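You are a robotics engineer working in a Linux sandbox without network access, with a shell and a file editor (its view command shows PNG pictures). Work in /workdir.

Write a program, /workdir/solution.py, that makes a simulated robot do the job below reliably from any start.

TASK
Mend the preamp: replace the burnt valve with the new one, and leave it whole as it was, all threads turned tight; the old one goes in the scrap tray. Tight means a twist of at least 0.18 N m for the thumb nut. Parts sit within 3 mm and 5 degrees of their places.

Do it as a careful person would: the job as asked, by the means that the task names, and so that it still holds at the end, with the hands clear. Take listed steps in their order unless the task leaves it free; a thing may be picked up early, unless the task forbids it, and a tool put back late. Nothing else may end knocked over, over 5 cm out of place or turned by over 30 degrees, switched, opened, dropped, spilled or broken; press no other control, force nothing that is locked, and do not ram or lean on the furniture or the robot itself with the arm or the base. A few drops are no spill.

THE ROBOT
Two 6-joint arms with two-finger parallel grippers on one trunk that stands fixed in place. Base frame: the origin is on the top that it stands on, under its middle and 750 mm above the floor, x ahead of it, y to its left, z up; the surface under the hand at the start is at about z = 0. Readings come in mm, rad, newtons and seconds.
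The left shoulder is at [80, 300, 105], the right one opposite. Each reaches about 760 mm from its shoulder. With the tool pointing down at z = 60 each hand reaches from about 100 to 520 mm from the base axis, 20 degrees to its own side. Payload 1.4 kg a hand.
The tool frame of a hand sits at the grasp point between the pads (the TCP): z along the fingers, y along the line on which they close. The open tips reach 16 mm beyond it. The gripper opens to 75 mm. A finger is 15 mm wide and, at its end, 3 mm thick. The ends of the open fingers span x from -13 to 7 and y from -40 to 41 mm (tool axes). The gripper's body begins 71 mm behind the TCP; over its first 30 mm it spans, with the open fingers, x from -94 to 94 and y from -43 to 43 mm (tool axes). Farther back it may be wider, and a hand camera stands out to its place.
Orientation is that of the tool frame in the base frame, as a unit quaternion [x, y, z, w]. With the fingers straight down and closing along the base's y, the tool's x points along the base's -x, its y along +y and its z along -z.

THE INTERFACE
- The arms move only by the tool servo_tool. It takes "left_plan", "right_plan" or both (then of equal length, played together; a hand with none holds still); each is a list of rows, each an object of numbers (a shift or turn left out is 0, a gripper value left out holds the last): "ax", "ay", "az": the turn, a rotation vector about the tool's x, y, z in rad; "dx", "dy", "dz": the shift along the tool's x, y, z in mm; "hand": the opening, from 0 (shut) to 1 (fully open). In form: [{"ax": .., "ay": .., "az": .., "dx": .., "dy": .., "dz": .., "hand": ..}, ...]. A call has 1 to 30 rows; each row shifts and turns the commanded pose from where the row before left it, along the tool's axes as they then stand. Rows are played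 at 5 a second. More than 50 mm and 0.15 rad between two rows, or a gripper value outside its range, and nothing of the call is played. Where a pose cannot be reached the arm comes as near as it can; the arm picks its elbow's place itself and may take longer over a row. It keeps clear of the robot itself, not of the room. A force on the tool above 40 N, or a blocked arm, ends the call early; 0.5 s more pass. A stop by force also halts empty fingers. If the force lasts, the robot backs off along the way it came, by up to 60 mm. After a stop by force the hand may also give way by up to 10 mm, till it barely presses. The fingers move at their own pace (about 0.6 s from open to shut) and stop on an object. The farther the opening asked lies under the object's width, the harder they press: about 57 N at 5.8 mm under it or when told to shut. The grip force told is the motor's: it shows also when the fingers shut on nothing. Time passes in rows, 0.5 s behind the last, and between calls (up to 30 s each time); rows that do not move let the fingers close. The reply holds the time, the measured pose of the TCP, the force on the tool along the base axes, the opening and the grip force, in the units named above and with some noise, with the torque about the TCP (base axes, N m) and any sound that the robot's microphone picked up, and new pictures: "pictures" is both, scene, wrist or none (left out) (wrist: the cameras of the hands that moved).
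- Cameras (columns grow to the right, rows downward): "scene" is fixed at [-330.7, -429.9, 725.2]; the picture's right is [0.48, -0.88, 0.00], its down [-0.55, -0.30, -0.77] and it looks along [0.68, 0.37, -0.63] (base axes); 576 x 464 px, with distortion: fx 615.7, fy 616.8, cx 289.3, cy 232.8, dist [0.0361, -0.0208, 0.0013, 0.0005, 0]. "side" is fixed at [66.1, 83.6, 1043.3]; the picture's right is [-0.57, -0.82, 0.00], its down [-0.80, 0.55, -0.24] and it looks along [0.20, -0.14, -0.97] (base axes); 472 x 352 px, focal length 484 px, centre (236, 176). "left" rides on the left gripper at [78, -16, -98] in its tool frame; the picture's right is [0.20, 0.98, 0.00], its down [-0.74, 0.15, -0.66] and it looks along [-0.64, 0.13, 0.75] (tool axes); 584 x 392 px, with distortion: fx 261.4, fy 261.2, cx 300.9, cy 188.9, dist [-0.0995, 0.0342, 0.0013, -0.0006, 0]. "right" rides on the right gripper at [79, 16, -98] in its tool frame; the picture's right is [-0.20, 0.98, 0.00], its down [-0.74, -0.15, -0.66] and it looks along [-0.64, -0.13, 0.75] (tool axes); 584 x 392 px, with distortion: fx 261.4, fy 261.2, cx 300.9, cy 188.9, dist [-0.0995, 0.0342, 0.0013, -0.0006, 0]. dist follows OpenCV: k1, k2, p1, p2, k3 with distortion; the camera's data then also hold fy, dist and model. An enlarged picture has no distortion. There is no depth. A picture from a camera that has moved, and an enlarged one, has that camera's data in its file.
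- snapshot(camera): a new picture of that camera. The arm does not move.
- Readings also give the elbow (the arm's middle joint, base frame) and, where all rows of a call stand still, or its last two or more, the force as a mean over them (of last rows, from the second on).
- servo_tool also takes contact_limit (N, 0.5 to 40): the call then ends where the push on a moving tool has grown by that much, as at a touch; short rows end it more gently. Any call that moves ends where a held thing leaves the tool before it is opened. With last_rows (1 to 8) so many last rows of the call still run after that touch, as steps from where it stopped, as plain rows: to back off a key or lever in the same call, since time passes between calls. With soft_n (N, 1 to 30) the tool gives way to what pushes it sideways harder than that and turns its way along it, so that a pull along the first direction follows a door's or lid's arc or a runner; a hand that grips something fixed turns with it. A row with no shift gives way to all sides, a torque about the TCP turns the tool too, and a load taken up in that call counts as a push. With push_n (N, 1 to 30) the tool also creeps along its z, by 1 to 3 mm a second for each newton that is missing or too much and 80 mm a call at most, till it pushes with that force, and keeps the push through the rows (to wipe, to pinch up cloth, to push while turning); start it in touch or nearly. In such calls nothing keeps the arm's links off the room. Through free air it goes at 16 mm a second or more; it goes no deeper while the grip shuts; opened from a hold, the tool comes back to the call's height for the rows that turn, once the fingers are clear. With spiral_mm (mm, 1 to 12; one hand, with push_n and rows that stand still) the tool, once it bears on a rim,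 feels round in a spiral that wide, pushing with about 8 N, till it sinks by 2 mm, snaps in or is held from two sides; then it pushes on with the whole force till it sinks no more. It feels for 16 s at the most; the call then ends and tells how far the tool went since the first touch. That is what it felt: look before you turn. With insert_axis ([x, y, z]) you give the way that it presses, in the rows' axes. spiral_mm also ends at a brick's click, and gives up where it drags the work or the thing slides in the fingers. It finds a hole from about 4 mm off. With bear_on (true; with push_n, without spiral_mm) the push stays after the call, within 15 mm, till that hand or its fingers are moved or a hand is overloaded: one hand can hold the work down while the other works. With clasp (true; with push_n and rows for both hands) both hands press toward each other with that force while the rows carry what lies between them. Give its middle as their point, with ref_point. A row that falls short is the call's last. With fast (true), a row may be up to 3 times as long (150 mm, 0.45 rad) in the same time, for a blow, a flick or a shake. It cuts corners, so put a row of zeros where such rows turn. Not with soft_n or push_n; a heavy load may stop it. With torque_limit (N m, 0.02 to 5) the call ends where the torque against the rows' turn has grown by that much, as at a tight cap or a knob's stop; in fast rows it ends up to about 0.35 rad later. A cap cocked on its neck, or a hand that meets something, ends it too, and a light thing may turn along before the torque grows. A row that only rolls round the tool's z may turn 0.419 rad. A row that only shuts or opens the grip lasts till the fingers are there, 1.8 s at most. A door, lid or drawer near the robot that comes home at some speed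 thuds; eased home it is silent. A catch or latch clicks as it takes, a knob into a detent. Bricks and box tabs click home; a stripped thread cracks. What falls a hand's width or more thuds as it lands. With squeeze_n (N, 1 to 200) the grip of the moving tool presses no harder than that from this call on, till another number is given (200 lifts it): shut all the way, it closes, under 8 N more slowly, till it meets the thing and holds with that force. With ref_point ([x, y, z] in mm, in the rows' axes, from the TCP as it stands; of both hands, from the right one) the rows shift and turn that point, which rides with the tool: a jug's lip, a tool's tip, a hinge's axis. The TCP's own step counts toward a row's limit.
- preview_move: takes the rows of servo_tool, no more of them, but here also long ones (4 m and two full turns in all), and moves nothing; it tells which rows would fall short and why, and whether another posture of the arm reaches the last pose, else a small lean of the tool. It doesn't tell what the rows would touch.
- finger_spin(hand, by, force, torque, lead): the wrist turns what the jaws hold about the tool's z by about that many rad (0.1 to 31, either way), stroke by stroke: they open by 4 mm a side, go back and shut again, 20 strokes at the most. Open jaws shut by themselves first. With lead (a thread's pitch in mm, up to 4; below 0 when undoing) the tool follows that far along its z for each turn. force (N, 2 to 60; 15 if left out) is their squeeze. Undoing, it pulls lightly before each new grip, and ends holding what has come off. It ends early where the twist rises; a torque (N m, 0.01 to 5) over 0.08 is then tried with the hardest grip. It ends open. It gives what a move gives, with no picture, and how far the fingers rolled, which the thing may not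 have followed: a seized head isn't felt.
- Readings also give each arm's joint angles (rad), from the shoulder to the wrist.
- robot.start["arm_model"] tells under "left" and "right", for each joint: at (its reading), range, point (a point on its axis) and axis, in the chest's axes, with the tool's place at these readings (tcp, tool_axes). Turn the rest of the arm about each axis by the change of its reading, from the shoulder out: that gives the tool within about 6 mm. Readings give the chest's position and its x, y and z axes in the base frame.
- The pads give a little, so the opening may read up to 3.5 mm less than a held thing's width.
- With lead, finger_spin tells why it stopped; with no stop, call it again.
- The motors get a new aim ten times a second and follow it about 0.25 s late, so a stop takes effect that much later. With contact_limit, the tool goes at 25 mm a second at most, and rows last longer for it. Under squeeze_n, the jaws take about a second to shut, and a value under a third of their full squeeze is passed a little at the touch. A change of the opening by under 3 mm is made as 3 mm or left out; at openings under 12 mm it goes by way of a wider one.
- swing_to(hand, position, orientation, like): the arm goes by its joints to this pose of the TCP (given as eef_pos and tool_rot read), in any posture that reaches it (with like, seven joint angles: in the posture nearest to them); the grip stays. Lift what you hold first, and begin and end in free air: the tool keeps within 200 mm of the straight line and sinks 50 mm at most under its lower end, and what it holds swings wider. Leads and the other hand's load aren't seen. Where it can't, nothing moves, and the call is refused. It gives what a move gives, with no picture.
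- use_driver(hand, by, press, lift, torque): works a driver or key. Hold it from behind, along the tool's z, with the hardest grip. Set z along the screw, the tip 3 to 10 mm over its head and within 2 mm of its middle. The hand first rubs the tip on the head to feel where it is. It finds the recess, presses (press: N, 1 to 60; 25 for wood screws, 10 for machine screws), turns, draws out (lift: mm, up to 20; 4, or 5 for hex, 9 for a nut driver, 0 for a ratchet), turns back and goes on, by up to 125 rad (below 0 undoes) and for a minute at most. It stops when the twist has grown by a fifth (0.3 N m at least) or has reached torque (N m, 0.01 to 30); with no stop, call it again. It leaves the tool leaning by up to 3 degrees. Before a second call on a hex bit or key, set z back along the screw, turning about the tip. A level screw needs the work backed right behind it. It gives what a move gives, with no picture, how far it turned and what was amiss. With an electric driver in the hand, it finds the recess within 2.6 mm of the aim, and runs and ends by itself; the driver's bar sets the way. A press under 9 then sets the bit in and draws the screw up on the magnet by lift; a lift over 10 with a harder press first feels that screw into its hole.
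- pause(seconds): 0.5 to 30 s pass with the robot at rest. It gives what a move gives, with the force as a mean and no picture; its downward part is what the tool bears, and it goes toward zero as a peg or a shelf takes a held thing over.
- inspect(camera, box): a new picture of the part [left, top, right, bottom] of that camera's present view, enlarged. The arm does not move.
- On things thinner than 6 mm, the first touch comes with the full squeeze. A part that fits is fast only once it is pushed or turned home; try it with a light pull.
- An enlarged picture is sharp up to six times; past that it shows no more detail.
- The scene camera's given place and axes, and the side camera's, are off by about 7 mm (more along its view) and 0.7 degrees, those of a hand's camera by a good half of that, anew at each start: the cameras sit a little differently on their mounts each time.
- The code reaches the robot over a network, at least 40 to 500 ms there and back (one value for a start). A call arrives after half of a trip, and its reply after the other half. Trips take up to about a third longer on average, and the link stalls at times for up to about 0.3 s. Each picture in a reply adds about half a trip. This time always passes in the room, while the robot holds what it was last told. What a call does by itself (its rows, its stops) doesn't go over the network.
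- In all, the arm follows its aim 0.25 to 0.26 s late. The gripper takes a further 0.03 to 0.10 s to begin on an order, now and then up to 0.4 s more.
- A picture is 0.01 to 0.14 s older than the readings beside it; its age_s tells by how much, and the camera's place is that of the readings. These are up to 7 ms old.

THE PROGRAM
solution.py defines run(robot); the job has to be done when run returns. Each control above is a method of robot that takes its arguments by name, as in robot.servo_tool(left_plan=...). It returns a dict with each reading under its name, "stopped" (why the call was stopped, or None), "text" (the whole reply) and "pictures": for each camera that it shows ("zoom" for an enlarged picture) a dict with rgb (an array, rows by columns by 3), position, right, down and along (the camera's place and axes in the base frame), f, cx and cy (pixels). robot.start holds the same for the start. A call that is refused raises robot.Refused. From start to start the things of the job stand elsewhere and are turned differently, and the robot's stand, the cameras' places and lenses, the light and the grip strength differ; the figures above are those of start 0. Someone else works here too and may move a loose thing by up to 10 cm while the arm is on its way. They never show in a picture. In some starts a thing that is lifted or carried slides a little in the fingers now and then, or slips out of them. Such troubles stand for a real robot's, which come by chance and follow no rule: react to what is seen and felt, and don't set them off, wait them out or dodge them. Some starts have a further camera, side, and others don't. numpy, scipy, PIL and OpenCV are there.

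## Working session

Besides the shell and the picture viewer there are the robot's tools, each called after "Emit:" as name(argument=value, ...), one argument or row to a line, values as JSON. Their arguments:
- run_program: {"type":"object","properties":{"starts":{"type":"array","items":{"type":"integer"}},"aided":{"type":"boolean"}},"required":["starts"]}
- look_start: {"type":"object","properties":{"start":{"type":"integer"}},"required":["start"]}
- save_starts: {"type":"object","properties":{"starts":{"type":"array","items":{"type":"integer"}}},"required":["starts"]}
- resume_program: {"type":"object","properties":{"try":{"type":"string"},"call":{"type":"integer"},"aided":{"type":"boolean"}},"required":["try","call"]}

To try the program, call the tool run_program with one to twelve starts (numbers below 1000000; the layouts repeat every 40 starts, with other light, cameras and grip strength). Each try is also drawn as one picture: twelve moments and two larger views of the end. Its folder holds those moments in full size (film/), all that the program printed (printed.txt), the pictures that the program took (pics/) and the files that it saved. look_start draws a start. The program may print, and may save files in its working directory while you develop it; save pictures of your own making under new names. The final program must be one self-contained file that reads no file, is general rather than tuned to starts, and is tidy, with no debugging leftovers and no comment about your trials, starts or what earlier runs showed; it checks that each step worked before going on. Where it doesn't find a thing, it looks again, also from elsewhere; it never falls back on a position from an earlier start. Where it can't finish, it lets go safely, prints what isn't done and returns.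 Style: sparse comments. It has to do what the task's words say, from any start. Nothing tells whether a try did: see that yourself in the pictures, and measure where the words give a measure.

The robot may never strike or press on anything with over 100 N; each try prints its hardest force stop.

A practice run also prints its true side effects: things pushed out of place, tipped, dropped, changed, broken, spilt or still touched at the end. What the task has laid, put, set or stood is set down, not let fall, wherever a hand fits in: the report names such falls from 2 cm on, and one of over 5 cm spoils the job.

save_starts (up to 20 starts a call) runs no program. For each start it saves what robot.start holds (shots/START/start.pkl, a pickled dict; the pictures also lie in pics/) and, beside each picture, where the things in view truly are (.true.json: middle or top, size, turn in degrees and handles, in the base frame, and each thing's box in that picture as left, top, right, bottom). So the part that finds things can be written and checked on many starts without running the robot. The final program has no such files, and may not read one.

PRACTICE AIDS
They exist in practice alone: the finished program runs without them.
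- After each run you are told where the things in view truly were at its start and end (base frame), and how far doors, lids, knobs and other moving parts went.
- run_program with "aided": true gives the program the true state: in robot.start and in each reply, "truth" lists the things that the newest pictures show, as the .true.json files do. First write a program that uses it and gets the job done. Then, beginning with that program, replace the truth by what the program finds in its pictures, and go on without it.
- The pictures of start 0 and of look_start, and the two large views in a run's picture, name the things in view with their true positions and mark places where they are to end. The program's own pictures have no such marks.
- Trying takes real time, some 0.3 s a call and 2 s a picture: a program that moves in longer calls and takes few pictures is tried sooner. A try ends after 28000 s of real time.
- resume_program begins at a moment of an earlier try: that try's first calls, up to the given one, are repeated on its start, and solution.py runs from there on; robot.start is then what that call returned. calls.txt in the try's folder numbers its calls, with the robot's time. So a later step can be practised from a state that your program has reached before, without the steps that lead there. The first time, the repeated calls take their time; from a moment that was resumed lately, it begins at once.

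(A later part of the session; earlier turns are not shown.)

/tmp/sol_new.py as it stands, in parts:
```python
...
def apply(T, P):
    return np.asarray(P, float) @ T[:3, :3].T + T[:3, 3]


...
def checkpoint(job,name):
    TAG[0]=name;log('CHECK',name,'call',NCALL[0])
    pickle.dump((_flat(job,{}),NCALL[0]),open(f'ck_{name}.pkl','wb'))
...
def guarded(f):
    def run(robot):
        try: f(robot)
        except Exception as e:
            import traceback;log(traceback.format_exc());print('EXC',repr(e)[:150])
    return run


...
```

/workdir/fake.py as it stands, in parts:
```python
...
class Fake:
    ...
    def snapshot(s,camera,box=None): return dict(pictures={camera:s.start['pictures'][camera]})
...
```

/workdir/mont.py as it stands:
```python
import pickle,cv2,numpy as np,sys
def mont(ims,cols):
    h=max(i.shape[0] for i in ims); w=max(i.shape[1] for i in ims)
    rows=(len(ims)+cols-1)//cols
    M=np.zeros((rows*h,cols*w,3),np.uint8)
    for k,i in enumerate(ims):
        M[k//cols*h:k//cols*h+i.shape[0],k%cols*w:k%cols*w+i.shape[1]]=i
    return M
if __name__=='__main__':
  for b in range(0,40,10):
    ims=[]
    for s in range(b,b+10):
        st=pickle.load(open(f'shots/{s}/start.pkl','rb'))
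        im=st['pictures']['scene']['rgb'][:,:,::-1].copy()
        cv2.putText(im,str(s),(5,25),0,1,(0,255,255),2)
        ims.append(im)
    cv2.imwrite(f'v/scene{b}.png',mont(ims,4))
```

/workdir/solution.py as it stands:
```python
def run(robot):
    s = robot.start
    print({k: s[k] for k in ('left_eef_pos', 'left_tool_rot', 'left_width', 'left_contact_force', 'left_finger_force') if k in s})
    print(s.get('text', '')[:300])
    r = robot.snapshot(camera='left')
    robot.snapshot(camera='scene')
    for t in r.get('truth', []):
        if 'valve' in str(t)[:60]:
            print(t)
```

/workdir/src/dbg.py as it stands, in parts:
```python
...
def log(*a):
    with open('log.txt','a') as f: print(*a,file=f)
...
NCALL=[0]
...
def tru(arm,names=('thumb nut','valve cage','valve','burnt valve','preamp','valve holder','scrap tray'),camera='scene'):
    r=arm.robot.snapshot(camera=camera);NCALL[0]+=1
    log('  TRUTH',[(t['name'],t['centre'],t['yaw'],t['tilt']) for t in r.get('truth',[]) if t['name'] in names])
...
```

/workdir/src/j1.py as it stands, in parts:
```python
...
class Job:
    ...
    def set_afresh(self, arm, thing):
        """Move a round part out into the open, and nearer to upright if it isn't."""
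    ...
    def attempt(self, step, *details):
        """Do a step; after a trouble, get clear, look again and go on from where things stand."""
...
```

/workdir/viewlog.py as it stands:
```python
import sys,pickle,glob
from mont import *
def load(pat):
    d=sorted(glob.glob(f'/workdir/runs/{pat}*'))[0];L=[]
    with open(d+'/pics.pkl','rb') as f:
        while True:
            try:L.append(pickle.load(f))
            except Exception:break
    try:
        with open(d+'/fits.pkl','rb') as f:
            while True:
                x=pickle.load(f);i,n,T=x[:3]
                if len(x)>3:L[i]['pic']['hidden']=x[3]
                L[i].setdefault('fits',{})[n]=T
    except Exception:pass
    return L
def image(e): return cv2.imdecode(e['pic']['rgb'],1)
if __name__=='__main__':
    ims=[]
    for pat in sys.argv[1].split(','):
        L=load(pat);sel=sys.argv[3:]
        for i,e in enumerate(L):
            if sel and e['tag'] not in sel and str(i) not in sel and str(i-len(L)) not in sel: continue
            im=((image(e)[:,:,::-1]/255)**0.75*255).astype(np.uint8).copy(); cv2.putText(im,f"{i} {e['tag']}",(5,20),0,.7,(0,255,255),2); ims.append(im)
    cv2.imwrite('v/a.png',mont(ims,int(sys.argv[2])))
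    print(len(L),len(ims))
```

```bash
cd /workdir && cp src/sol_043.py solution.py; grep -n "#D" src/j1.py | cut -c1-200 | head -60; cat mk.sh; grep -n "def stand_in_holder" -A28 src/j1.py
```

```text
142:    log('stripe', '%.1f' % score.max(), 'off axis', best - 82, '%.1f' % np.degrees(wrap(weight @ a[near] / weight.sum() + np.pi / 2)))  #D
207:        log('scan', ['%.2f/%d' % (f.share, f.count) for f in fits])  #D
216:            log('see', thing.name, 'hidden', pic.index)  #D
226:                log('poor', '%.2f' % found.share, found.count)  #D
229:        note(pic, thing.name, found.T, outline)  #D
230:        log('see', thing.name, arm.side, pic.index, '%.2f' % found.share, found.count, thing.T[:3, 3], '%.2f' % np.degrees(yaw_of(thing.T)), 'tool in it', (inv(thing.T) @ arm.tool)[:3, 3], 'off', 
246:        note(pic, thing.name, found.T, outline)  #D
247:        log('seek', thing.name, arm.side, pic.index, '%.2f' % found.share, found.count, good and thing.T[:3, 3], good and np.degrees(yaw_of(thing.T)), 'off', np.degrees(arm.offset))  #D
275:        note(pic, thing.name, found.T, shape(thing.details))  #D
276:        log('identify', thing.name, pic.index, '%.2f' % found.share, found.count, apply(camera @ found.T, thing.waist), 'tilt %.0f' % np.degrees(np.arccos(np.clip(T[2, 2], -1, 1))), 'next', max(['
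304:        note(pic, cage.name, found.T, outline)  #D
305:        log('seek cage', pic.index, '%.2f' % found.share, found.count, T[:3, 3], np.degrees(turn_of(T)))  #D
331:                log('vantage', views[k][:3, 3], np.degrees(yaw_of(views[k] @ pose(turn=Y * np.pi))), merits[k])  #D
372:        note(pic, thing.name, found.T, self.outline(thing))  #D
373:        log('measure', thing.name, pic.index, '%.2f' % found.share, found.count, thing.at[:3, 3], np.degrees(turn_of(thing.at)))  #D
386:        reach = 10  #D
390:            reach = 64 if found is slid else 11  #D
393:        note(pic, thing.name, found.T, outline)  #D
394:        log('in hand', thing.name, pic.index, reach, '%.2f' % found.share, found.count, inv(thing.at)[:3, 3], 'axis', np.degrees(thing.at[:2, 2]))  #D
423:        gap = max(w[0] for w in ways)  #D
424:        log('travel', arm.side, goal[:3, 3], 'height %.0f gap %.0f' % (way[1][2, 3], gap))  #D
453:        log('choose', best, costs[best].round(1))  #D
501:                    log('spot', thing.name, places[k][:2, 3], np.degrees(yaw_of(places[k])), 'gap', gaps[k])  #D
547:        tru(self.busy, camera=self.busy.side)  #D
566:            log('align', off[:3, 3], np.degrees(turn_of(off)))  #D
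580:            log('feel', r, off)  #D
607:        log('range', np.degrees(yaws[[i, j]]), short[i:j + 1].max())  #D
648:            log('stroke', stroke, '%.1f' % z, 'rise %.1f' % (arm.tool[2, 3] - start), (inv(self.preamp.T) @ arm.tool)[:3, 3])  #D
676:        note(pic, 'stud', found.T, shape(STUD))  #D
677:        log('stud', pic.index, '%.2f' % found.share, found.count, shift)  #D
697:        log('nut at', (inv(self.preamp.T) @ nut.T)[:3, 3])  #D
699:        log('pull', arm.tool[2, 3] - low)  #D
716:        log('tighten', np.array(twists))  #D
742:                log('stroke', '%.1f' % z, (inv(self.preamp.T) @ arm.tool)[:3, 3], reply['cut'])  #D
816:            log('cage at', (inv(self.preamp.T) @ cage.T)[:3, 3])  #D
820:        log('cage ends', ends)  #D
849:            log('caps', caps)  #D
924:        log('holder', cost(at), np.degrees(np.arccos(-new.at[2, 2])))  #D
986:        log('push', snapped)  #D
1043:            log('SLIP', thing.name, thing.T[:3, 3])  #D
1047:        tru(arm, camera=arm.side)  #D
1060:                log('TROUBLE', repr(trouble))  #D
1089:        checkpoint(job, ('start', 'nut0', 'nut1', 'cage', 'open', 'laid', 'plugged', 'caged', 'tight1', 'tight0')[k])  #D
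cat src/v1.py src/a1.py src/dbg.py src/j1.py src/$1.py > solution.py; python3 -m py_compile solution.py; date
912:    def stand_in_holder(self, arm):
913-        """Put the held new valve back in its holder; returns False if the hand holds it too far askew for that."""
914-        new, holder = self.new, self.holder
915-        obstacles, points = self.others(new) + ROBOT + TABLE, arm.points(new.opening)
916-        hand = lambda at, z: holder.T @ up(at, z) @ inv(new.at)
917-
918-        def cost(at):
919-            outward = hand(at, 0)[:2, 2] @ unit((holder.T[:3, 3] - arm.pivots[0])[:2])
920-            room = clearance(apply(hand(at, 0), points), obstacles)
921-            return arm.shortfall(hand(at, 0)) + arm.shortfall(hand(at, 45)) + max(0, 12 - room) - outward
922-
923-        at = min((pose(Z * 20, Z * rad(a)) for a in range(0, 360, 15)), key=cost)
924-        log('holder', cost(at), np.degrees(np.arccos(-new.at[2, 2])))  #D
925-        if cost(at) > 3:
926-            return False
927-        self.travel(arm, pose((hand(at, 0) @ arm.mount)[:3, 1] * (60, 60, 0)) @ hand(at, 45))
928-        self.look(arm, holder, 30)
929-        self.travel(arm, hand(at, 30))
930-        self.insert(arm, new, holder, up(at, SPIGOT), rad(4))
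931-        arm.move(hand(at, -2), step=2, free=False)
932-        self.release(arm, new, holder, new.opening)
933-        new.at = at
934-        return True
935-
936-    def socket_grasp(self):
937-        """A grasp on the new valve with which the hand can offer it to the socket, the right way round."""
938-        seat = self.preamp.T @ pose(SOCKETS[self.burnt])
939-        grasps = [hand_pose((0, 0, 45), rad(yaw), rad(lean))
940-                  for lean in (30, 35, 25, 40) for yaw in (35, 45, 25, 15, 60)]
```

```bash
cd /workdir && for r in runs/04[2]_*; do echo $r $(grep -c "valve holder" $r/printed.txt) $(grep -c "new valve" $r/printed.txt); done; grep -n "new valve\|valve holder\|feel" runs/042_start501/printed.txt | cut -c1-220 | head -60
```

```text
runs/042_start501 0 0
runs/042_start504 0 0
runs/042_start507 0 0
runs/042_start510 0 0
runs/042_start513 0 0
runs/042_start517 0 0
runs/042_start523 0 0
runs/042_start528 0 0
runs/042_start533 0 0
runs/042_start538 0 0
runs/042_start542 0 0
runs/042_start547 0 0
```

```bash
cd /workdir && ls runs/042_start501; cat sg.sh hl.sh; for r in runs/0[1-4]*; do f=$r/log.txt; [ -f $f ] && n=$(grep -c " holder -\?[0-9]" $f) && echo $r $n; done 2>/dev/null | awk '$2>0' | tr '\n' ';'
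```

```text
calls.jsonl
calls.txt
ck_cage.pkl
ck_caged.pkl
ck_laid.pkl
ck_nut0.pkl
ck_nut1.pkl
ck_open.pkl
ck_plugged.pkl
ck_start.pkl
ck_tight0.pkl
ck_tight1.pkl
film
film.png
fits.pkl
log.txt
pics
pics.pkl
printed.txt
solution.py
# sg.sh run fromCheck toCheck [width]
awk -v a="CHECK $2" -v b="CHECK $3" '$0~a{f=1} $0~b{f=0} f' runs/$1/log.txt | grep -v -E '^(  File|    |Traceback|<run_path>|$)' | sed -E "s/\['stops so far: [0-9]+'\]//; s/ rt [0-9]+//; s/ lag \[[^]]*\]//; s/ off \[.*//; s/  +/ /g" | cut -c1-${4:-150}
# hl.sh run fromCheck toCheck : high-level lines only
awk -v a="CHECK $2" -v b="CHECK $3" '$0~a{f=1} $0~b{f=0} f' runs/$1/log.txt | grep -E "^(${5:-DROP|SLIP|TROUBLE|identify|seek|choose|spot|  TRUTH|stripe|in hand|see (valve |new|thumb|cage)|poor|Trace})" | sed -E "s/ off \[.*//; s/ tool in it.*//; s/  +/ /g; s/\('(preamp|valve cage|scrap tray|valve holder)'[^)]*\),? ?//g; s/\.0\b//g" | cut -c1-${4:-150}
```

```bash
cd /workdir && for r in runs/0*; do f=$r/log.txt; [ -f $f ] && n=$(grep -c "^holder " $f) && echo $r $n; done 2>/dev/null | awk '$2>0' | tr '\n' ';'; echo; for r in runs/042*; do if grep -q "^holder " $r/log.txt; then echo == $r; awk '/^holder /{f=1} /^stripe/{f=0} f' $r/log.txt | grep -E "^(holder|see valve holder|in hand|align|feel|TROUBLE)" | sed -E "s/ off \[.*//; s/  +/ /g" | cut -c1-170; fi; done | head -90
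```

```text
runs/009_start8 9;runs/022_start112 3;runs/022_start116 2;runs/022_start117 1;runs/022_start118 8;runs/022_start119 8;runs/022_start120 10;runs/022_start121 10;runs/022_start123 10;runs/025_start102 2;runs/025_start103 3;runs/025_start111 2;runs/025_start114 2;runs/025_start117 2;runs/025_start119 2;runs/027_start114 2;runs/027_start121 3;
```

```bash
cd /workdir && cat > solution.py <<'EOF'
def run(robot):
    s = robot.start
    print({k: s[k] for k in ('left_eef_pos', 'left_tool_rot', 'left_width', 'left_contact_force', 'left_finger_force') if k in s})
    r = robot.snapshot(camera='left')
    robot.inspect(camera='left', box=[146, 20, 438, 216])
    for t in r.get('truth', []):
        if t['name'] == 'valve':
            print(t)
EOF
for r in runs/022_start112 runs/025_start10[23] runs/025_start11[1479] runs/027_start121; do echo == $r; awk '/^holder /{f=1} /^stripe/{f=0} f' $r/log.txt | grep -E "^(holder|see valve holder|align|feel|TROUBLE)" | sed -E "s/ off \[.*//; s/ tool in it.*//; s/  +/ /g" | cut -c1-110 | head -12; done
```

```text
== runs/022_start112
holder -0.00918840681150023 0.552989227807739
TROUBLE Trouble('let go on purpose')
holder -0.457847820605695 53.4911794945673
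see valve holder left 77 1.00 37 [285.09 216.14 0. ] -91.99
see valve holder left 78 1.00 48 [286.07 222.16 -0. ] -91.85
align [ 6.12 18.01 -5.68] [5.8 9.72 0.52]
see valve holder left 80 0.95 57 [285.46 222.46 0. ] -91.53
align [-6.37 -2.39 -6.4 ] [-0.58 5.67 -0.34]
see valve holder left 82 0.85 44 [285.29 221.93 -0. ] -91.25
align [-1.32 0.27 -0.97] [ 1.62 0.48 -0.69]
see valve holder left 84 0.92 46 [286.65 223.47 -0. ] -91.37
align [2.36 0.03 1.74] [-0.96 -0.4 0.65]
== runs/025_start102
holder 44.447469072562924 92.29221232073364
TROUBLE Trouble('the hand cannot get at the new valve')
TROUBLE Trouble('the hand cannot get at the new valve')
holder -0.4102331210300881 55.46998482093637
see valve holder left 103 1.00 38 [296.19 213.57 0. ] -63.62
see valve holder left 104 0.98 49 [293.51 213.41 -0. ] -63.64
align [ 1.66 -0.65 -2.35] [-0.41 -4.37 0.13]
see valve holder left 106 1.00 45 [293.92 214.51 0. ] -63.37
align [ 0.48 -0.63 -0.05] [ 0.41 0.25 -0.27]
see valve holder left 108 1.00 47 [294.13 214.88 -0. ] -63.21
align [-0.22 -0.61 -0.58] [ 0.23 0.21 -0.24]
feel 0 [ 0.82 -1.43 -3.57]
== runs/025_start103
holder 43.29986157243261 95.24699987668065
holder -0.4288231160148265 52.95930941333332
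see valve holder left 80 1.00 34 [286.57 193.1 0. ] -112.82
see valve holder left 81 0.95 35 [287.4 193.39 -0. ] -112.81
align [-0.68 -0.12 -2.24] [ 0.26 0.05 -0.12]
see valve holder left 83 1.00 36 [287.3 192.94 0. ] -112.91
align [-0.2 -0.18 0.99] [-0.19 0.1 0.36]
feel 0 [ 0.73 -0.78 -3.33]
feel 2 [-0.56 1.63 -5.07]
see valve holder left 85 0.81 94 [284.82 188.55 0. ] -112.73
holder -0.014378134942816973 1.0213846955365142
see valve holder left 96 1.00 41 [285.55 190.1 -0. ] -113.29
== runs/025_start111
holder 24.117884902062123 72.4160899688186
holder -0.4260768179422064 52.88594430393301
see valve holder left 67 0.97 34 [308.18 218.82 -0. ] -92.31
see valve holder left 68 0.96 46 [306.67 216.67 -0. ] -92.45
align [-0.76 -0.35 -0.17] [-0.34 -3.67 -0.06]
see valve holder left 70 0.96 44 [307.2 217.02 0. ] -92.37
align [-0.15 -0.72 0.46] [-0.3 -0.52 -0.16]
see valve holder left 72 0.93 43 [307.51 218.01 -0. ] -92.10
align [1.5 0.13 0.17] [ 0.15 -0.71 -0.15]
see valve holder left 74 0.94 44 [307.26 217.82 -0. ] -92.38
align [-0.14 -0.08 -0.31] [0.33 0.13 0.23]
feel 0 [ 0.44 -0.75 -3.69]
== runs/025_start114
holder 27.934210767396024 74.98522650550751
TROUBLE Trouble('the new valve does not come between the fingers')
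TROUBLE Trouble('the new valve is not where it was')
holder -0.4395342327790516 53.29360410296848
see valve holder left 129 1.00 29 [298.22 233.46 -0. ] -87.62
see valve holder left 130 0.97 38 [296.1 237.96 -0. ] -88.03
align [ 6.77 0.15 -2.95] [-0.32 -0.97 0.33]
see valve holder left 132 1.00 40 [295.96 237.8 0. ] -87.79
align [ 0.22 -0.01 0.02] [ 0.04 -0.16 -0.41]
feel 0 [ 0.21 -1.44 -8.82]
see valve holder left 134 0.86 100 [296.85 230.73 0. ] -87.88
== runs/025_start117
holder 18.86701508071575 69.03557637823776
holder -0.33624199619446965 52.62383181732318
see valve holder left 80 1.00 34 [284.44 231.79 0. ] -68.35
see valve holder left 81 1.00 43 [279.84 234.98 0. ] -67.31
align [ 2.38 0.54 -1.75] [-1.09 -0.54 -0.66]
see valve holder left 83 1.00 42 [279.6 234.85 -0. ] -67.45
align [-0.68 1.2 0.55] [ 0.1 -1.18 -0. ]
see valve holder left 85 1.00 43 [279.5 234.09 0. ] -67.56
align [0.22 0.42 0.16] [-0.31 -0.64 0.21]
feel 0 [ 1.37 -1.03 -3.83]
feel 2 [-0.04 0.59 -6.03]
see valve holder left 87 0.72 84 [277.91 230.66 0. ] -67.47
== runs/025_start119
holder 29.929211109945864 75.55430183368205
holder -0.46338818783764957 50.35026132499824
see valve holder left 125 1.00 32 [316.11 192.08 -0. ] -106.19
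see valve holder left 126 1.00 43 [315.45 191.33 -0. ] -105.91
align [-1.94 0.78 -3.65] [-0.85 0.21 -0.6 ]
see valve holder left 128 1.00 38 [314.78 190.86 -0. ] -105.89
align [1.79 2.26 0.23] [ 0.5 -0.06 0.02]
see valve holder left 130 1.00 41 [314.92 190.59 0. ] -105.63
align [-0.67 -0.89 0.78] [-0.54 0.74 -0.31]
see valve holder left 132 1.00 42 [314.97 190.85 -0. ] -105.68
align [-0.35 -1.4 -0.43] [-0.26 0.71 0.11]
feel 0 [ 0.16 0.02 -3.7 ]
== runs/027_start121
holder 23.850525954930998 73.25640949819089
holder -0.4580120941289344 53.2059413024644
see valve holder left 81 1.00 36 [282.01 218.25 0. ] -99.69
see valve holder left 82 0.88 38 [280.63 221.13 0. ] -99.94
align [-2.36 -0.89 -0.65] [-0.1 0.04 0.66]
see valve holder left 84 0.90 37 [280.74 220.98 -0. ] -100.00
align [ 0.51 1.21 -0.77] [ 0.23 -0.62 0.11]
see valve holder left 86 0.90 37 [280.83 220.74 0. ] -100.11
align [ 0.62 -0.09 0.02] [ 0.1 -0.84 -0.12]
feel 0 [ 0.76 1.98 -8.16]
see valve holder left 88 0.91 105 [287.19 222.94 0. ] -100.73
holder -0.05936309574506645 4.181841366104494
```

Emit:
resume_program(
  try="043_start606",
  call=193,
  aided=true,
)

```text
start 606: the program ran to its end; ended at 469 s after 2 calls; force stops 0; side effects: valve new is still touched; picture: runs/046_start606/film.png
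truly, at the start (base frame, mm): preamp middle [307.0, -150.0, 64.0], turned -91.0 degrees; valve cage middle [308.0, -110.0, 75.0], turned -91.0 degrees; valve middle [308.0, -84.0, 73.0], turned -91.0 degrees; valve middle [271.0, 208.0, 42.0], turned -107.0 degrees; thumb nut middle [309.0, -49.0, 121.0], turned -91.0 degrees; thumb nut middle [306.0, -171.0, 121.0], turned -91.0 degrees; burnt valve middle [307.0, -136.0, 73.0], turned -91.0 degrees; scrap tray inside top [261.0, -365.0, 4.0], turned -93.0 degrees; green plug middle [452.0, 309.0, 7.0], turned -90.0 degrees; red lead middle [334.0, 329.0, 4.0]; green plug middle [452.0, 349.0, 7.0], turned -90.0 degrees; blue lead middle [334.0, 389.0, 4.0]; red plug middle [242.0, 309.0, 7.0], turned -90.0 degrees; valve holder middle [271.0, 208.0, 10.0], turned -107.0 degrees; green lead middle [545.0, 329.0, 4.0]; red plug middle [242.0, 349.0, 7.0], turned -90.0 degrees
truly, at the end (base frame, mm): preamp middle [307.0, -150.0, 64.0], turned -91.0 degrees; valve cage middle [181.0, 69.0, 39.0], turned -106.0 degrees; valve middle [308.0, -84.0, 73.0], turned -91.0 degrees; valve middle [270.0, 210.0, 58.0], turned 72.0 degrees; thumb nut middle [167.0, -50.0, 8.0], turned -141.0 degrees; thumb nut middle [149.0, -110.0, 8.0], turned -127.0 degrees; burnt valve middle [266.0, -365.0, 19.0], turned 71.0 degrees; scrap tray inside top [261.0, -365.0, 4.0], turned -93.0 degrees; valve holder middle [271.0, 208.0, 10.0], turned -107.0 degrees; red plug middle [242.0, 309.0, 7.0], turned -90.0 degrees; red lead middle [334.0, 329.0, 4.0]; red plug middle [242.0, 349.0, 7.0], turned -90.0 degrees; scrap tray middle [261.0, -365.0, 15.0], turned -93.0 degrees; blue plug middle [242.0, 369.0, 7.0], turned -90.0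 degrees; white plug middle [242.0, -461.0, 7.0], turned -90.0 degrees; blue lead middle [334.0, 389.0, 4.0]
{'left_eef_pos': [265.2, 208.0, 82.1], 'left_tool_rot': [0.795, -0.589, 0.141, 0.044], 'left_width': 26.9, 'left_contact_force': [0.4, 0.0, 1.1], 'left_finger_force': 34.4}
{'name': 'valve', 'centre': [308.0, -84.0, 73.0], 'size': [32.0, 32.0, 72.0], 'yaw': -91.0, 'tilt': 0, 'foot_top_z': [38.0, 109.0]}
{'name': 'valve', 'centre': [271.0, 210.0, 58.0], 'size': [32.0, 32.0, 72.0], 'yaw': 72.0, 'tilt': 14, 'foot_top_z': [18.0, 98.0]}
```

Emit:
resume_program(
  try="043_start606",
  call=192,
  aided=true,
)

```text
start 606: the program ran to its end; ended at 464 s after 2 calls; force stops 0; side effects: valve new is still touched; picture: runs/047_start606/film.png
truly, at the start (base frame, mm): preamp middle [307.0, -150.0, 64.0], turned -91.0 degrees; valve cage middle [308.0, -110.0, 75.0], turned -91.0 degrees; valve middle [308.0, -84.0, 73.0], turned -91.0 degrees; valve middle [271.0, 208.0, 42.0], turned -107.0 degrees; thumb nut middle [309.0, -49.0, 121.0], turned -91.0 degrees; thumb nut middle [306.0, -171.0, 121.0], turned -91.0 degrees; burnt valve middle [307.0, -136.0, 73.0], turned -91.0 degrees; scrap tray inside top [261.0, -365.0, 4.0], turned -93.0 degrees; green plug middle [452.0, 309.0, 7.0], turned -90.0 degrees; red lead middle [334.0, 329.0, 4.0]; green plug middle [452.0, 349.0, 7.0], turned -90.0 degrees; blue lead middle [334.0, 389.0, 4.0]; red plug middle [242.0, 309.0, 7.0], turned -90.0 degrees; valve holder middle [271.0, 208.0, 10.0], turned -107.0 degrees; green lead middle [545.0, 329.0, 4.0]; red plug middle [242.0, 349.0, 7.0], turned -90.0 degrees
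truly, at the end (base frame, mm): preamp middle [307.0, -150.0, 64.0], turned -91.0 degrees; valve cage middle [181.0, 69.0, 39.0], turned -106.0 degrees; valve middle [308.0, -84.0, 73.0], turned -91.0 degrees; valve middle [270.0, 210.0, 71.0], turned 72.0 degrees; thumb nut middle [167.0, -50.0, 8.0], turned -141.0 degrees; thumb nut middle [149.0, -110.0, 8.0], turned -127.0 degrees; burnt valve middle [266.0, -365.0, 19.0], turned 71.0 degrees; scrap tray inside top [261.0, -365.0, 4.0], turned -93.0 degrees; valve holder middle [271.0, 208.0, 10.0], turned -107.0 degrees; red plug middle [242.0, 309.0, 7.0], turned -90.0 degrees; red lead middle [334.0, 329.0, 4.0]; scrap tray middle [261.0, -365.0, 15.0], turned -93.0 degrees; red plug middle [242.0, 349.0, 7.0], turned -90.0 degrees; blue plug middle [242.0, 369.0, 7.0], turned -90.0 degrees; white plug middle [242.0, -461.0, 7.0], turned -90.0 degrees; blue lead middle [334.0, 389.0, 4.0]
{'left_eef_pos': [265.1, 207.7, 94.9], 'left_tool_rot': [0.793, -0.591, 0.141, 0.048], 'left_width': 26.9, 'left_contact_force': [-0.2, 0.4, -1.2], 'left_finger_force': 34.2}
{'name': 'valve', 'centre': [308.0, -84.0, 73.0], 'size': [32.0, 32.0, 72.0], 'yaw': -91.0, 'tilt': 0, 'foot_top_z': [38.0, 109.0]}
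{'name': 'valve', 'centre': [270.0, 210.0, 71.0], 'size': [32.0, 32.0, 72.0], 'yaw': 72.0, 'tilt': 14, 'foot_top_z': [31.0, 111.0]}
```

```bash
cd /workdir && ls src/e*.py; cat src/e7.py; sed -n 1,200p src/dbg.py | cut -c1-160 | head -120; sed -n 1075,1100p src/j1.py
```

```text
src/e1.py
src/e10.py
src/e11.py
src/e12.py
src/e13.py
src/e14.py
src/e15.py
src/e16.py
src/e17.py
src/e2.py
src/e3.py
src/e4.py
src/e5.py
src/e6.py
src/e7.py
src/e8.py
src/e9.py
run=guarded(run)


# ---- development only
import pickle,time,os,json
np.set_printoptions(precision=2,suppress=True,linewidth=220)
T00=time.time()
def log(*a):
    with open('log.txt','a') as f: print(*a,file=f)
_call=Arm.call
NCALL=[0]
def _dcall(self,name,**kw):
    r=_call(self,name,**kw);NCALL[0]+=1
    extra=[l for l in r['text'].split('\n') if not l.startswith(('left_','right_','t:','chest','left joints','right joints','stops so far'))]
    o=' '.join(f"{k[:5]}={len(v) if k.endswith('plan') else v}" for k,v in kw.items() if v is not False)
    if self.side+'_width' in r: log(' ',NCALL[0],o,'t',r['t'],'rt %d'%(time.time()-T00),self.tool[:3,3].round(1),'F',self.read('contact_force'),'T',self.read('f
    if self.side+'_width' in r:
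        with open('calls.jsonl','a') as f: f.write(json.dumps(dict(n=NCALL[0],side=self.side,q=self.q.tolist(),aim=self.aim.tolist(),F=self.read('contact_force'
    return r
Arm.call=_dcall
_pic=Arm.picture
TAG=[''];NPIC=[0]
def _dpic(self,box=None):
    p=_pic(self,box);NCALL[0]+=1
    d={k:v for k,v in p.__dict__.items()}
    d['rgb']=cv2.imencode('.png',p.rgb.astype(np.uint8))[1];d['hidden']=cv2.imencode('.png',p.hidden)[1]
    p.index=NPIC[0];NPIC[0]+=1
    with open('pics.pkl','ab') as f: pickle.dump(dict(tag=TAG[0],pic=d,side=self.side,q=self.q,offset=self.offset.copy(),mount=self.mount,tool=self.tool,width=s
    return p
Arm.picture=_dpic
def note(pic,name,T,outline=None):
    with open('fits.pkl','ab') as f: pickle.dump((pic.index,name,(T,outline(inv(T)[:3,3]) if outline else None),cv2.imencode('.png',pic.hidden)[1]),f)
def tru(arm,names=('thumb nut','valve cage','valve','burnt valve','preamp','valve holder','scrap tray'),camera='scene'):
    r=arm.robot.snapshot(camera=camera);NCALL[0]+=1
    log('  TRUTH',[(t['name'],t['centre'],t['yaw'],t['tilt']) for t in r.get('truth',[]) if t['name'] in names])
class _P(pickle.Pickler):
    def persistent_id(self,o):
        if o is self.robot: return 'robot'
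        if isinstance(o,type) and globals().get(o.__name__) is o: return o.__name__
class _U(pickle.Unpickler):
    def persistent_load(self,k): return self.robot if k=='robot' else globals()[k]
def _flat(o,seen):
    if type(o).__name__ in ('Job','Arm','Picture','Thing','Part','Nut','Valve','Box','Cylinder','Placed','Dome') :
        if id(o) in seen: return ('@ref',id(o))
        seen[id(o)]=1
        return ('@obj',id(o),type(o).__name__,{k:_flat(v,seen) for k,v in o.__dict__.items() if k!='robot'})
    if isinstance(o,list): return [_flat(v,seen) for v in o]
    if isinstance(o,dict): return {k:_flat(v,seen) for k,v in o.items() if k not in('pictures','truth')}
    return o
def _unflat(o,seen,robot):
    if isinstance(o,tuple) and o and isinstance(o[0],str) and o[0]=='@ref': return seen[o[1]]
    if isinstance(o,tuple) and o and isinstance(o[0],str) and o[0]=='@obj':
        x=object.__new__(globals()[o[2]]);seen[o[1]]=x;x.robot=robot
        x.__dict__.update({k:_unflat(v,seen,robot) for k,v in o[3].items()});return x
    if isinstance(o,list): return [_unflat(v,seen,robot) for v in o]
    if isinstance(o,dict): return {k:_unflat(v,seen,robot) for k,v in o.items()}
    return o
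def checkpoint(job,name):
    TAG[0]=name;log('CHECK',name,'call',NCALL[0])
    pickle.dump((_flat(job,{}),NCALL[0]),open(f'ck_{name}.pkl','wb'))
def restore(robot,path):
    o,NCALL[0]=pickle.load(open(path,'rb'));job=_unflat(o,{},robot)
    job.right.readings=job.left.readings
    for t in job.nuts: t.solids=NUT
    for t in job.valves+[job.new]: t.solids=VALVE
    return job
def guarded(f):
    def run(robot):
        try: f(robot)
        except Exception as e:
            import traceback;log(traceback.format_exc());print('EXC',repr(e)[:150])
    return run

def run(robot):
    job = Job(robot)
    steps = [('finding the preamp, the new valve and the tray', job.survey),
             ('taking off the first nut', job.remove_nut, 0),
             ('taking off the second nut', job.remove_nut, 1),
             ('lifting off the cage', job.remove_cage),
             ('putting the burnt valve in the tray', job.scrap_old),
             ('plugging in the new valve', job.plug_in),
             ('putting the cage back', job.refit_cage),
             ('tightening the second nut', job.refit_nut, 1),
             ('tightening the first nut', job.refit_nut, 0),
             ('taking the hands away', job.withdraw, job.right)]
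    for k, (_, *step) in enumerate(steps):
        checkpoint(job, ('start', 'nut0', 'nut1', 'cage', 'open', 'laid', 'plugged', 'caged', 'tight1', 'tight0')[k])  #D
        try:
            job.attempt(*step)
        except Stuck as why:
            print(f'Stopped, because {why}. Not done: ' + '; '.join(what for what, *_ in steps[k:-1]) + '.')
            job.let_go()
            return
    print('The preamp is mended.')
```

```bash
cd /workdir && cat > src/e18.py <<'EOF'


_feel=Job.feel_in
def feel(self,arm,thing,T,twist):
    r=arm.robot.snapshot(camera=arm.side);NCALL[0]+=1
    log('  TRUTH',[(t['name'],t['centre'],t['yaw'],t['tilt']) for t in r.get('truth',[]) if t['name'] in ('valve','valve holder') and t['centre'][1]>50],'believed',apply(thing.T,22*Z),np.degrees(thing.T[:2,2]),'holder',self.holder.T[:3,3])
    return _feel(self,arm,thing,T,twist)
Job.feel_in=feel
def run(robot):
    job=Job(robot)
    job.attempt(job.survey)
    job.burnt=1
    for k in range(3):
        checkpoint(job,'r%d'%k)
        g=job.attempt(job.keyed_grasp);log('keyed',g is not None)
        job.set_afresh(job.left,job.new)
        tru(job.left,('valve',),'left')
    checkpoint(job,'end')
run=guarded(run)
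EOF
sh mk.sh e18
```

```text
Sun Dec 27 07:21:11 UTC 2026
```

Emit:
run_program(
  starts=[606,637],
  aided=true,
)

```text
start 606: the program ran to its end; ended at 178 s after 76 calls; force stops 0; side effects: none; picture: runs/048_start606/film.png
truly, at the start (base frame, mm): preamp middle [307.0, -150.0, 64.0], turned -91.0 degrees; valve cage middle [308.0, -110.0, 75.0], turned -91.0 degrees; valve middle [308.0, -84.0, 73.0], turned -91.0 degrees; valve middle [271.0, 208.0, 42.0], turned -107.0 degrees; thumb nut middle [309.0, -49.0, 121.0], turned -91.0 degrees; thumb nut middle [306.0, -171.0, 121.0], turned -91.0 degrees; burnt valve middle [307.0, -136.0, 73.0], turned -91.0 degrees; scrap tray inside top [261.0, -365.0, 4.0], turned -93.0 degrees; green plug middle [452.0, 309.0, 7.0], turned -90.0 degrees; red lead middle [334.0, 329.0, 4.0]; green plug middle [452.0, 349.0, 7.0], turned -90.0 degrees; blue lead middle [334.0, 389.0, 4.0]; red plug middle [242.0, 309.0, 7.0], turned -90.0 degrees; valve holder middle [271.0, 208.0, 10.0], turned -107.0 degrees; green lead middle [545.0, 329.0, 4.0]; red plug middle [242.0, 349.0, 7.0], turned -90.0 degrees
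truly, at the end (base frame, mm): preamp middle [307.0, -150.0, 64.0], turned -91.0 degrees; valve cage middle [308.0, -110.0, 75.0], turned -91.0 degrees; valve middle [308.0, -84.0, 73.0], turned -91.0 degrees; valve middle [111.0, 338.0, 15.0], turned -176.0 degrees; thumb nut middle [309.0, -49.0, 121.0], turned -91.0 degrees; thumb nut middle [306.0, -171.0, 121.0], turned -91.0 degrees; burnt valve middle [307.0, -136.0, 73.0], turned -91.0 degrees; scrap tray inside top [261.0, -365.0, 4.0], turned -93.0 degrees; valve holder middle [271.0, 208.0, 10.0], turned -107.0 degrees; red plug middle [241.0, 307.0, 7.0], turned -89.0 degrees; red plug middle [242.0, 356.0, 7.0], turned -94.0 degrees; red lead middle [334.0, 329.0, 4.0]; blue plug middle [242.0, 370.0, 7.0], turned -91.0 degrees; blue plug middle [242.0, 409.0, 7.0], turned -90.0 degrees; blue lead middle [334.0, 389.0, 4.0]; yellow plug middle [242.0, 429.0, 7.0], turned -90.0 degrees
EXC Stuck('the valve holder cannot be found')

start 637: the program ran to its end; ended at 256 s after 151 calls; force stops 0; side effects: none; picture: runs/048_start637/film.png
truly, at the start (base frame, mm): preamp middle [233.0, -149.0, 64.0], turned -84.0 degrees; valve cage middle [229.0, -110.0, 75.0], turned -84.0 degrees; valve middle [278.0, 232.0, 42.0], turned -67.0 degrees; thumb nut middle [222.0, -49.0, 121.0], turned -84.0 degrees; thumb nut middle [236.0, -170.0, 121.0], turned -84.0 degrees; scrap tray inside top [312.0, -371.0, 4.0], turned -86.0 degrees; green plug middle [452.0, 309.0, 7.0], turned -90.0 degrees; red lead middle [334.0, 329.0, 4.0]; green plug middle [452.0, 349.0, 7.0], turned -90.0 degrees; blue lead middle [334.0, 389.0, 4.0]; scrap tray middle [312.0, -371.0, 15.0],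 turned -86.0 degrees; valve holder middle [278.0, 232.0, 10.0], turned -67.0 degrees; red plug middle [242.0, 309.0, 7.0], turned -90.0 degrees; green lead middle [545.0, 329.0, 4.0]; red plug middle [242.0, 349.0, 7.0], turned -90.0 degrees; blue plug middle [242.0, 369.0, 7.0], turned -90.0 degrees
truly, at the end (base frame, mm): preamp middle [233.0, -149.0, 64.0], turned -84.0 degrees; valve cage middle [229.0, -110.0, 75.0], turned -84.0 degrees; valve middle [226.0, -84.0, 73.0], turned -84.0 degrees; valve middle [278.0, 231.0, 42.0], turned 38.0 degrees; thumb nut middle [222.0, -49.0, 121.0], turned -84.0 degrees; thumb nut middle [236.0, -170.0, 121.0], turned -84.0 degrees; burnt valve middle [232.0, -135.0, 73.0], turned -84.0 degrees; scrap tray inside top [312.0, -371.0, 4.0], turned -86.0 degrees; valve holder middle [279.0, 230.0, 10.0], turned -65.0 degrees; red plug middle [242.0, 309.0, 7.0], turned -90.0 degrees; red lead middle [334.0, 329.0, 4.0]; red plug middle [242.0, 349.0, 7.0], turned -90.0 degrees; blue plug middle [242.0, 369.0, 7.0], turned -90.0 degrees; blue lead middle [334.0, 389.0, 4.0]; blue plug middle [242.0, 409.0, 7.0], turned -90.0 degrees; green plug middle [452.0, 309.0, 7.0], turned -90.0 degrees
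```

```bash
cd /workdir && grep -v "^  [0-9]" runs/048_start606/log.txt | sed -E "s/ tool in it \[[^]]*\]//; s/  +/ /g" | cut -c1-210 | head -60; echo; grep -E "TRUTH|keyed|^holder|stripe|feel|TROUBLE" runs/048_start637/log.txt | sed -E "s/  +/ /g" | cut -c1-220
```

```text
miss 4.6
miss 3.1
miss 1.5
miss 1.9
scan ['0.94/395', '0.40/184', '0.94/395', '0.94/395', '0.35/139', '0.24/120']
seek preamp right 2 0.94 395 [ 296.02 -145.64 0. ] -91.9816433003789 off [ 0. 0.31 0.36 2.12 -2.34 -0.02]
scan ['0.88/119', '0.88/119', '0.44/60', '0.88/119', '0.88/119', '0.46/55']
seek scrap tray right 3 0.88 119 [ 247.9 -363.17 0. ] -94.01631256216108 off [-0. 0.31 0.35 2.32 -2.31 -0.02]
scan ['0.92/107', '0.92/107', '0.91/105', '0.94/108', '0.91/106', '0.95/110']
seek valve holder left 4 0.95 110 [259.69 207.81 0. ] -20.480025050566567 off [0. 0.22 0.24 2.21 1.7 0.02]
travel left [229.69 287.81 150. ] height 170 gap 15
miss 1.4
see valve holder left 5 0.91 106 [260.43 206.47 0. ] -19.28 off [-0. 0.13 0.4 1.95 1.12 -0.03]
CHECK r0 call 11
travel left [228.29 168.16 120. ] height 180 gap 24
miss 0.7
see valve holder left 6 0.91 106 [265.25 206.28 0. ] -17.23 off [-0. 0.04 0.6 1.04 1.94 1.67]
measure new valve 7 0.82 46 [ 0.09 -0.25 19.94] [-0.02 0.09 0. ]
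stripe 0.1 off axis 6 -8.3
travel left [273.94 255.25 119.94] height 119 gap 37
miss 2.7
see valve holder left 8 0.91 106 [261.68 209.04 0. ] -17.57 off [-0. -0.02 0.64 1.65 1.66 1.57]
measure new valve 9 0.68 38 [ 0.11 -0.18 19.9 ] [-0.42 0.33 0. ]
stripe 0.3 off axis 6 -159.3
keyed False
choose 0 [0.]
travel left [261.98 209.02 114.98] height 117 gap 36
miss 2.1
see valve holder left 10 0.86 95 [260.63 209.69 -0. ] -17.56 off [-0. -0.12 0.49 2.08 1.69 1.66]
miss 1.5
miss 0.9
see valve holder left 11 0.82 85 [262.06 208.53 0. ] -17.45 off [-0. -0.13 0.54 1.67 1.64 1.68]
settle 0.3
in hand new valve 12 64 0.77 36 [ 5.48 -4.69 48.78] axis [13.9 -2.61]
miss 2.1
holder -0.20371654515518178 14.29263464574335
travel left [229.53 260.06 113.78] height 103 gap 17
miss 1.5
see valve holder left 13 1.00 51 [261.75 207.78 -0. ] -17.47 off [-0. 0.01 0.96 1.28 1.71 1.65]
travel left [257.93 213.89 98.78] height 105 gap 16
miss 2.3
miss 1.9
see valve holder left 14 1.00 52 [258.85 208.15 -0. ] -17.69 off [-0. -0.04 0.7 2.04 1.84 1.69]
in hand new valve 15 11 0.70 32 [ 3.47 -2.84 47.59] axis [10.13 -2.63]
align [ 0.83 -0.22 0.96] [3.22 1.67 0.47]
miss 1.1
settle 2.0
settle 2.5
settle 1.1
see valve holder left 16 1.00 52 [258.78 208.71 0. ] -17.54 off [-0. -0.08 0.58 2.25 2. 1.69]
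in hand new valve 17 10 0.76 35 [ 5.66 -4.48 48.56] axis [13.59 -3.52]
align [-0.61 -0.41 -0.48] [-2.27 -2.69 -0.05]
miss 0.9
settle 0.6
settle 1.6
settle 0.9
see valve holder left 18 1.00 51 [257.31 208.95 -0. ] -17.64 off [-0. -0.03 0.57 2.68 2.07 1.7 ]
in hand new valve 19 11 0.74 34 [ 5.68 -4.54 48.45] axis [13.78 -3.54]
align [-0.12 -0.16 -0.05] [-0.2 -0.59 0.09]
 TRUTH [('valve', [269.0, 210.0, 70.0], 72.0, 14), ('valve holder', [271.0, 208.0, 10.0], -107.0, 0)] believed [257.67 208.93 60.45] [ 0.5 -0.37] holder [257.31 208.95 -0. ]

stripe 0.8 off axis 69 -0.5
stripe 7.3 off axis -33 -0.5
keyed False
holder -0.05116305174514237 5.2194061585795986
 TRUTH [('valve', [277.0, 232.0, 61.0], 99.0, 1), ('valve holder', [278.0, 232.0, 10.0], -67.0, 0)] believed [280.57 233.25 60.11] [ 0.11 -0.01] holder [280.82 233.36 0. ]
feel 0 [-0.57 1.32 -8.06]
 TRUTH [('preamp', [233.0, -149.0, 64.0], -84.0, 0), ('valve cage', [229.0, -110.0, 75.0], -84.0, 0), ('valve', [226.0, -84.0, 73.0], -84.0, 0), ('valve', [276.0, 232.0, 42.0], 100.0, 0), ('thumb nut', [222.0, -49.0, 121
 TRUTH [('valve', [226.0, -84.0, 73.0], -84.0, 0), ('valve', [276.0, 232.0, 42.0], 100.0, 0)]
stripe 0.1 off axis -7 121.7
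stripe 0.2 off axis 2 -131.1
stripe -0.1 off axis -11 67.7
keyed False
holder -0.015028716631250664 0.8638253479959019
 TRUTH [('valve', [277.0, 232.0, 60.0], 84.0, 0), ('valve holder', [277.0, 232.0, 10.0], -67.0, 0)] believed [281.36 231.62 60.48] [-0.43 0.06] holder [281.77 231.2 -0. ]
feel 0 [-0.28 1.04 -2.83]
feel 2 [-1.61 -1.53 -6.19]
 TRUTH [('preamp', [233.0, -149.0, 64.0], -84.0, 0), ('valve cage', [229.0, -110.0, 75.0], -84.0, 0), ('valve', [226.0, -84.0, 73.0], -84.0, 0), ('valve', [277.0, 232.0, 42.0], 85.0, 0), ('thumb nut', [222.0, -49.0, 121.
 TRUTH [('valve', [226.0, -84.0, 73.0], -84.0, 0), ('valve', [277.0, 232.0, 42.0], 85.0, 0)]
stripe 0.2 off axis 3 144.5
stripe 0.2 off axis -3 -121.6
stripe 0.1 off axis 3 98.8
keyed False
holder -0.016837178547894516 0.9649202277326638
 TRUTH [('valve', [279.0, 231.0, 61.0], 39.0, 1), ('valve holder', [279.0, 232.0, 10.0], -66.0, 0)] believed [281.42 232.05 61.31] [-0.16 0.05] holder [280.41 232.35 0. ]
feel 0 [-0.39 2.1 -2.69]
feel 2 [ 0.2 0.47 -2.03]
feel 3.5 [-1.64 -0.73 -7.77]
 TRUTH [('preamp', [233.0, -149.0, 64.0], -84.0, 0), ('valve cage', [229.0, -110.0, 75.0], -84.0, 0), ('valve', [226.0, -84.0, 73.0], -84.0, 0), ('valve', [278.0, 231.0, 42.0], 38.0, 0), ('thumb nut', [222.0, -49.0, 121.
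 TRUTH [('valve', [226.0, -84.0, 73.0], -84.0, 0), ('valve', [278.0, 231.0, 42.0], 38.0, 0)]
```

```bash
cd /workdir && cat ov.py; cat dv.py | head -60; grep -n "def in_hand" -A22 src/j1.py
```

```text
"""ov.py cols scale run:idx,idx run:idx ... -> v/a.png with the logged fits drawn"""
from dv import *
ims=[];cols=int(sys.argv[1]);sc=float(sys.argv[2])
for a in sys.argv[3:]:
    r,ids=a.split(':');L=load(r)
    for i in ids.split(','):
        e=L[int(i)];pic=getpic(e);im=cv2.resize(((pic.rgb[:,:,::-1]/255)**.7*255).astype(np.uint8),None,fx=sc,fy=sc,interpolation=cv2.INTER_CUBIC if sc>1 else cv2.INTER_AREA)
        for n,(T,rows) in e.get('fits',{}).items():
            if rows is not None: im=draw(pic,lambda eye:rows,T,sc,im)
        cv2.putText(im,f"{r[4:]}:{int(i)%len(L)}",(5,16),0,.5,(0,255,255),1);ims.append(im)
cv2.imwrite('v/a.png',mont(ims,cols))
import pickle,glob,sys
exec(open('/workdir/src/v1.py').read()+open('/workdir/src/a1.py').read()+open('/workdir/src/j1.py').read())
log=lambda *a:None
from mont import mont
np.set_printoptions(precision=2,suppress=True,linewidth=170)
def toolpose(rd,side):
    T=np.eye(4);T[:3,:3]=Rotation.from_quat(rd[side+'_tool_rot']).as_matrix();T[:3,3]=rd[side+'_eef_pos'];return T
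def draw(pic,outline,T,sc=2,im=None,gamma=0.7):
    if im is None:
        im=cv2.resize(((pic.rgb[:,:,::-1]/255)**gamma*255).astype(np.uint8),None,fx=sc,fy=sc,interpolation=cv2.INTER_CUBIC)
    rows,uv,n=in_picture(pic,outline(inv(T)[:3,3]),T)
    if len(rows)==0: return im
    o,c=seek_edges(pic,rows,uv,n,2)
    for p,a,b in zip(uv,o,c):
        q=((p+0.5)*sc-0.5)*16
        cv2.circle(im,(int(q[0]),int(q[1])),16,(0,255,0) if abs(a)<1 and b>0.15 else (0,0,255),-1,cv2.LINE_AA,4)
    return im
def logs(pat): return pickle.load(open(glob.glob(f'/workdir/runs/{pat}/log.pkl')[0],'rb'))
NOM={'right':pose([78.6,16.3,-98.3],rad([-29.51,-36.24,96.81])),'left':pose([78.6,-16.3,-98.7],rad([-34.34,-27.98,74.72]))}
_V,_G=pickle.load(open('/workdir/fing.pkl','rb'))
def mount(side,s):
    x=[g[2] for g in _G if g[:2]==(side,s)][0];return NOM[side]@pose(x[:3],x[3:])
def hide_hand(pic,M,w,side):
    m=np.array([1,1 if side=='right' else -1,1])
    for a,sg in((_V[:7],-1),(_V[7:14],1)):
        for idx in ((2,3,4,5,6),(0,1,2,6)):
            pic.hide(apply(inv(M),(np.vstack([a[list(idx)]]+([[[7,0,-70],[-45,0,-70],[6,sg*25,-72]]] if 0 in idx else [[[7,0,-13]]]))+sg*Y*w/2)*m))
    pic.hide(apply(inv(M),np.array([[7,-62,-64],[7,0,-64],[0,62,-70],[25,62,-100],[25,-62,-100]])*m))
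def truth_pose(tr,name='preamp'):
    t=[t for t in tr if t['name']==name][0];return pose(t['centre'][:2]+[0],Z*rad(t['yaw']))
def bundle(views,make,p,sig,reaches=(4,3,2,2),pose_sig=(5,2),verbose=True):
    """views: [pics,T]; make(p)->solids,screens"""
    p=np.array(p,float);p0=p.copy();sig=np.array(sig,float);n=len(p)
    for reach in reaches:
        H=np.diag(1/sig**2);g=-(p-p0)/sig**2;keep=[];allr=[]
        for v in views:
            T=v[1];eye=inv(T)[:3,3];sol,scr=make(p)
            base=[s.outline(eye) for s in sol]
            vis=np.concatenate([~blocked(b[:,:3],eye,[o for o in list(sol)+list(scr) if o is not s]) for b,s in zip(base,sol)])
            rows=np.vstack(base);dP=[]
            for k in range(n):
                for h in (1e-3,-1e-3):
                    pp=p.copy();pp[k]+=h;r2=np.vstack([s.outline(eye) for s in make(pp)[0]])
                    if r2.shape==rows.shape:dP.append((r2[:,:3]-rows[:,:3])/h);break
                else:dP.append(0*rows[:,:3])
            JJ=[];oo=[];cc=[]
            for pic in v[0]:
                r,uv,nn=in_picture(pic,np.c_[rows,np.arange(len(rows))][vis],T);idx=r[:,12].astype(int);r=r[:,:12]
                if len(r)==0:continue
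                o,c=seek_edges(pic,r,uv,nn,reach)
                J=[((pic.project(apply(T,r[:,:3]+0.01*d[idx]))-uv)*nn).sum(1)/0.01 for d in dP]
                J+=[((pic.project(apply(T@pose(d[:3],d[3:]),r[:,:3]))-uv)*nn).sum(1)/d.sum() for d in np.diag([.01]*3+[1e-4]*3)]
                JJ.append(np.array(J).T);oo.append(o);cc.append(c)
            J=np.vstack(JJ);o=np.concatenate(oo);c=np.concatenate(cc)
            w=c/(1+(o/(reach/3))**2)**2;allr.append(o[c>.3])
            A=J.T@(J*w[:,None]);b=J.T@(w*o)
            Ai=np.linalg.inv(A[n:,n:]+np.diag(1/np.r_[[pose_sig[0]]*3,[rad(pose_sig[1])]*3]**2))
            H+=A[:n,:n]-A[:n,n:]@Ai@A[n:,:n];g+=b[:n]-A[:n,n:]@Ai@b[n:];keep.append((Ai,A[n:,:n],b[n:]))
        d=np.linalg.solve(H,g);p+=d
        for v,(Ai,B,b) in zip(views,keep):
379:    def in_hand(self, arm, thing):
380-        """Measure how a held thing sits between the fingers; it may have slid."""
381-        middle = apply(thing.T, thing.points.mean(0))
382-        pic = arm.masked(arm.picture()) if thing is self.cage else self.close_up(arm, middle)
383-        valves = self.others(thing, self.preamp, self.holder, self.tray, self.cage, frame=arm.tool)
384-        outline = shape([Placed(solid, thing.at) for solid in thing.solids], valves)
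385-        found = match(pic, outline, inv(arm.mount), (1.5, 1, 1.5), (1.5, 2, 1.5), 10)
386-        reach = 10  #D
387-        if found.share < 0.75:
388-            slid = match(pic, outline, inv(arm.mount), (6, 1, 6), (1.5, 10, 1.5), 64)
389-            found = slid if slid.share > max(0.66, found.share + 0.15) else found
390-            reach = 64 if found is slid else 11  #D
391-        if found.share > 0.5:
392-            thing.at = arm.mount @ found.T @ thing.at
393-        note(pic, thing.name, found.T, outline)  #D
394-        log('in hand', thing.name, pic.index, reach, '%.2f' % found.share, found.count, inv(thing.at)[:3, 3], 'axis', np.degrees(thing.at[:2, 2]))  #D
395-
396-    # ------------------------------------------------------------ moving
397-
398-    def load(self, bearer):
399-        return [t for t in self.things if t.on is bearer]
400-
401-    def body(self, arm, opening):
```

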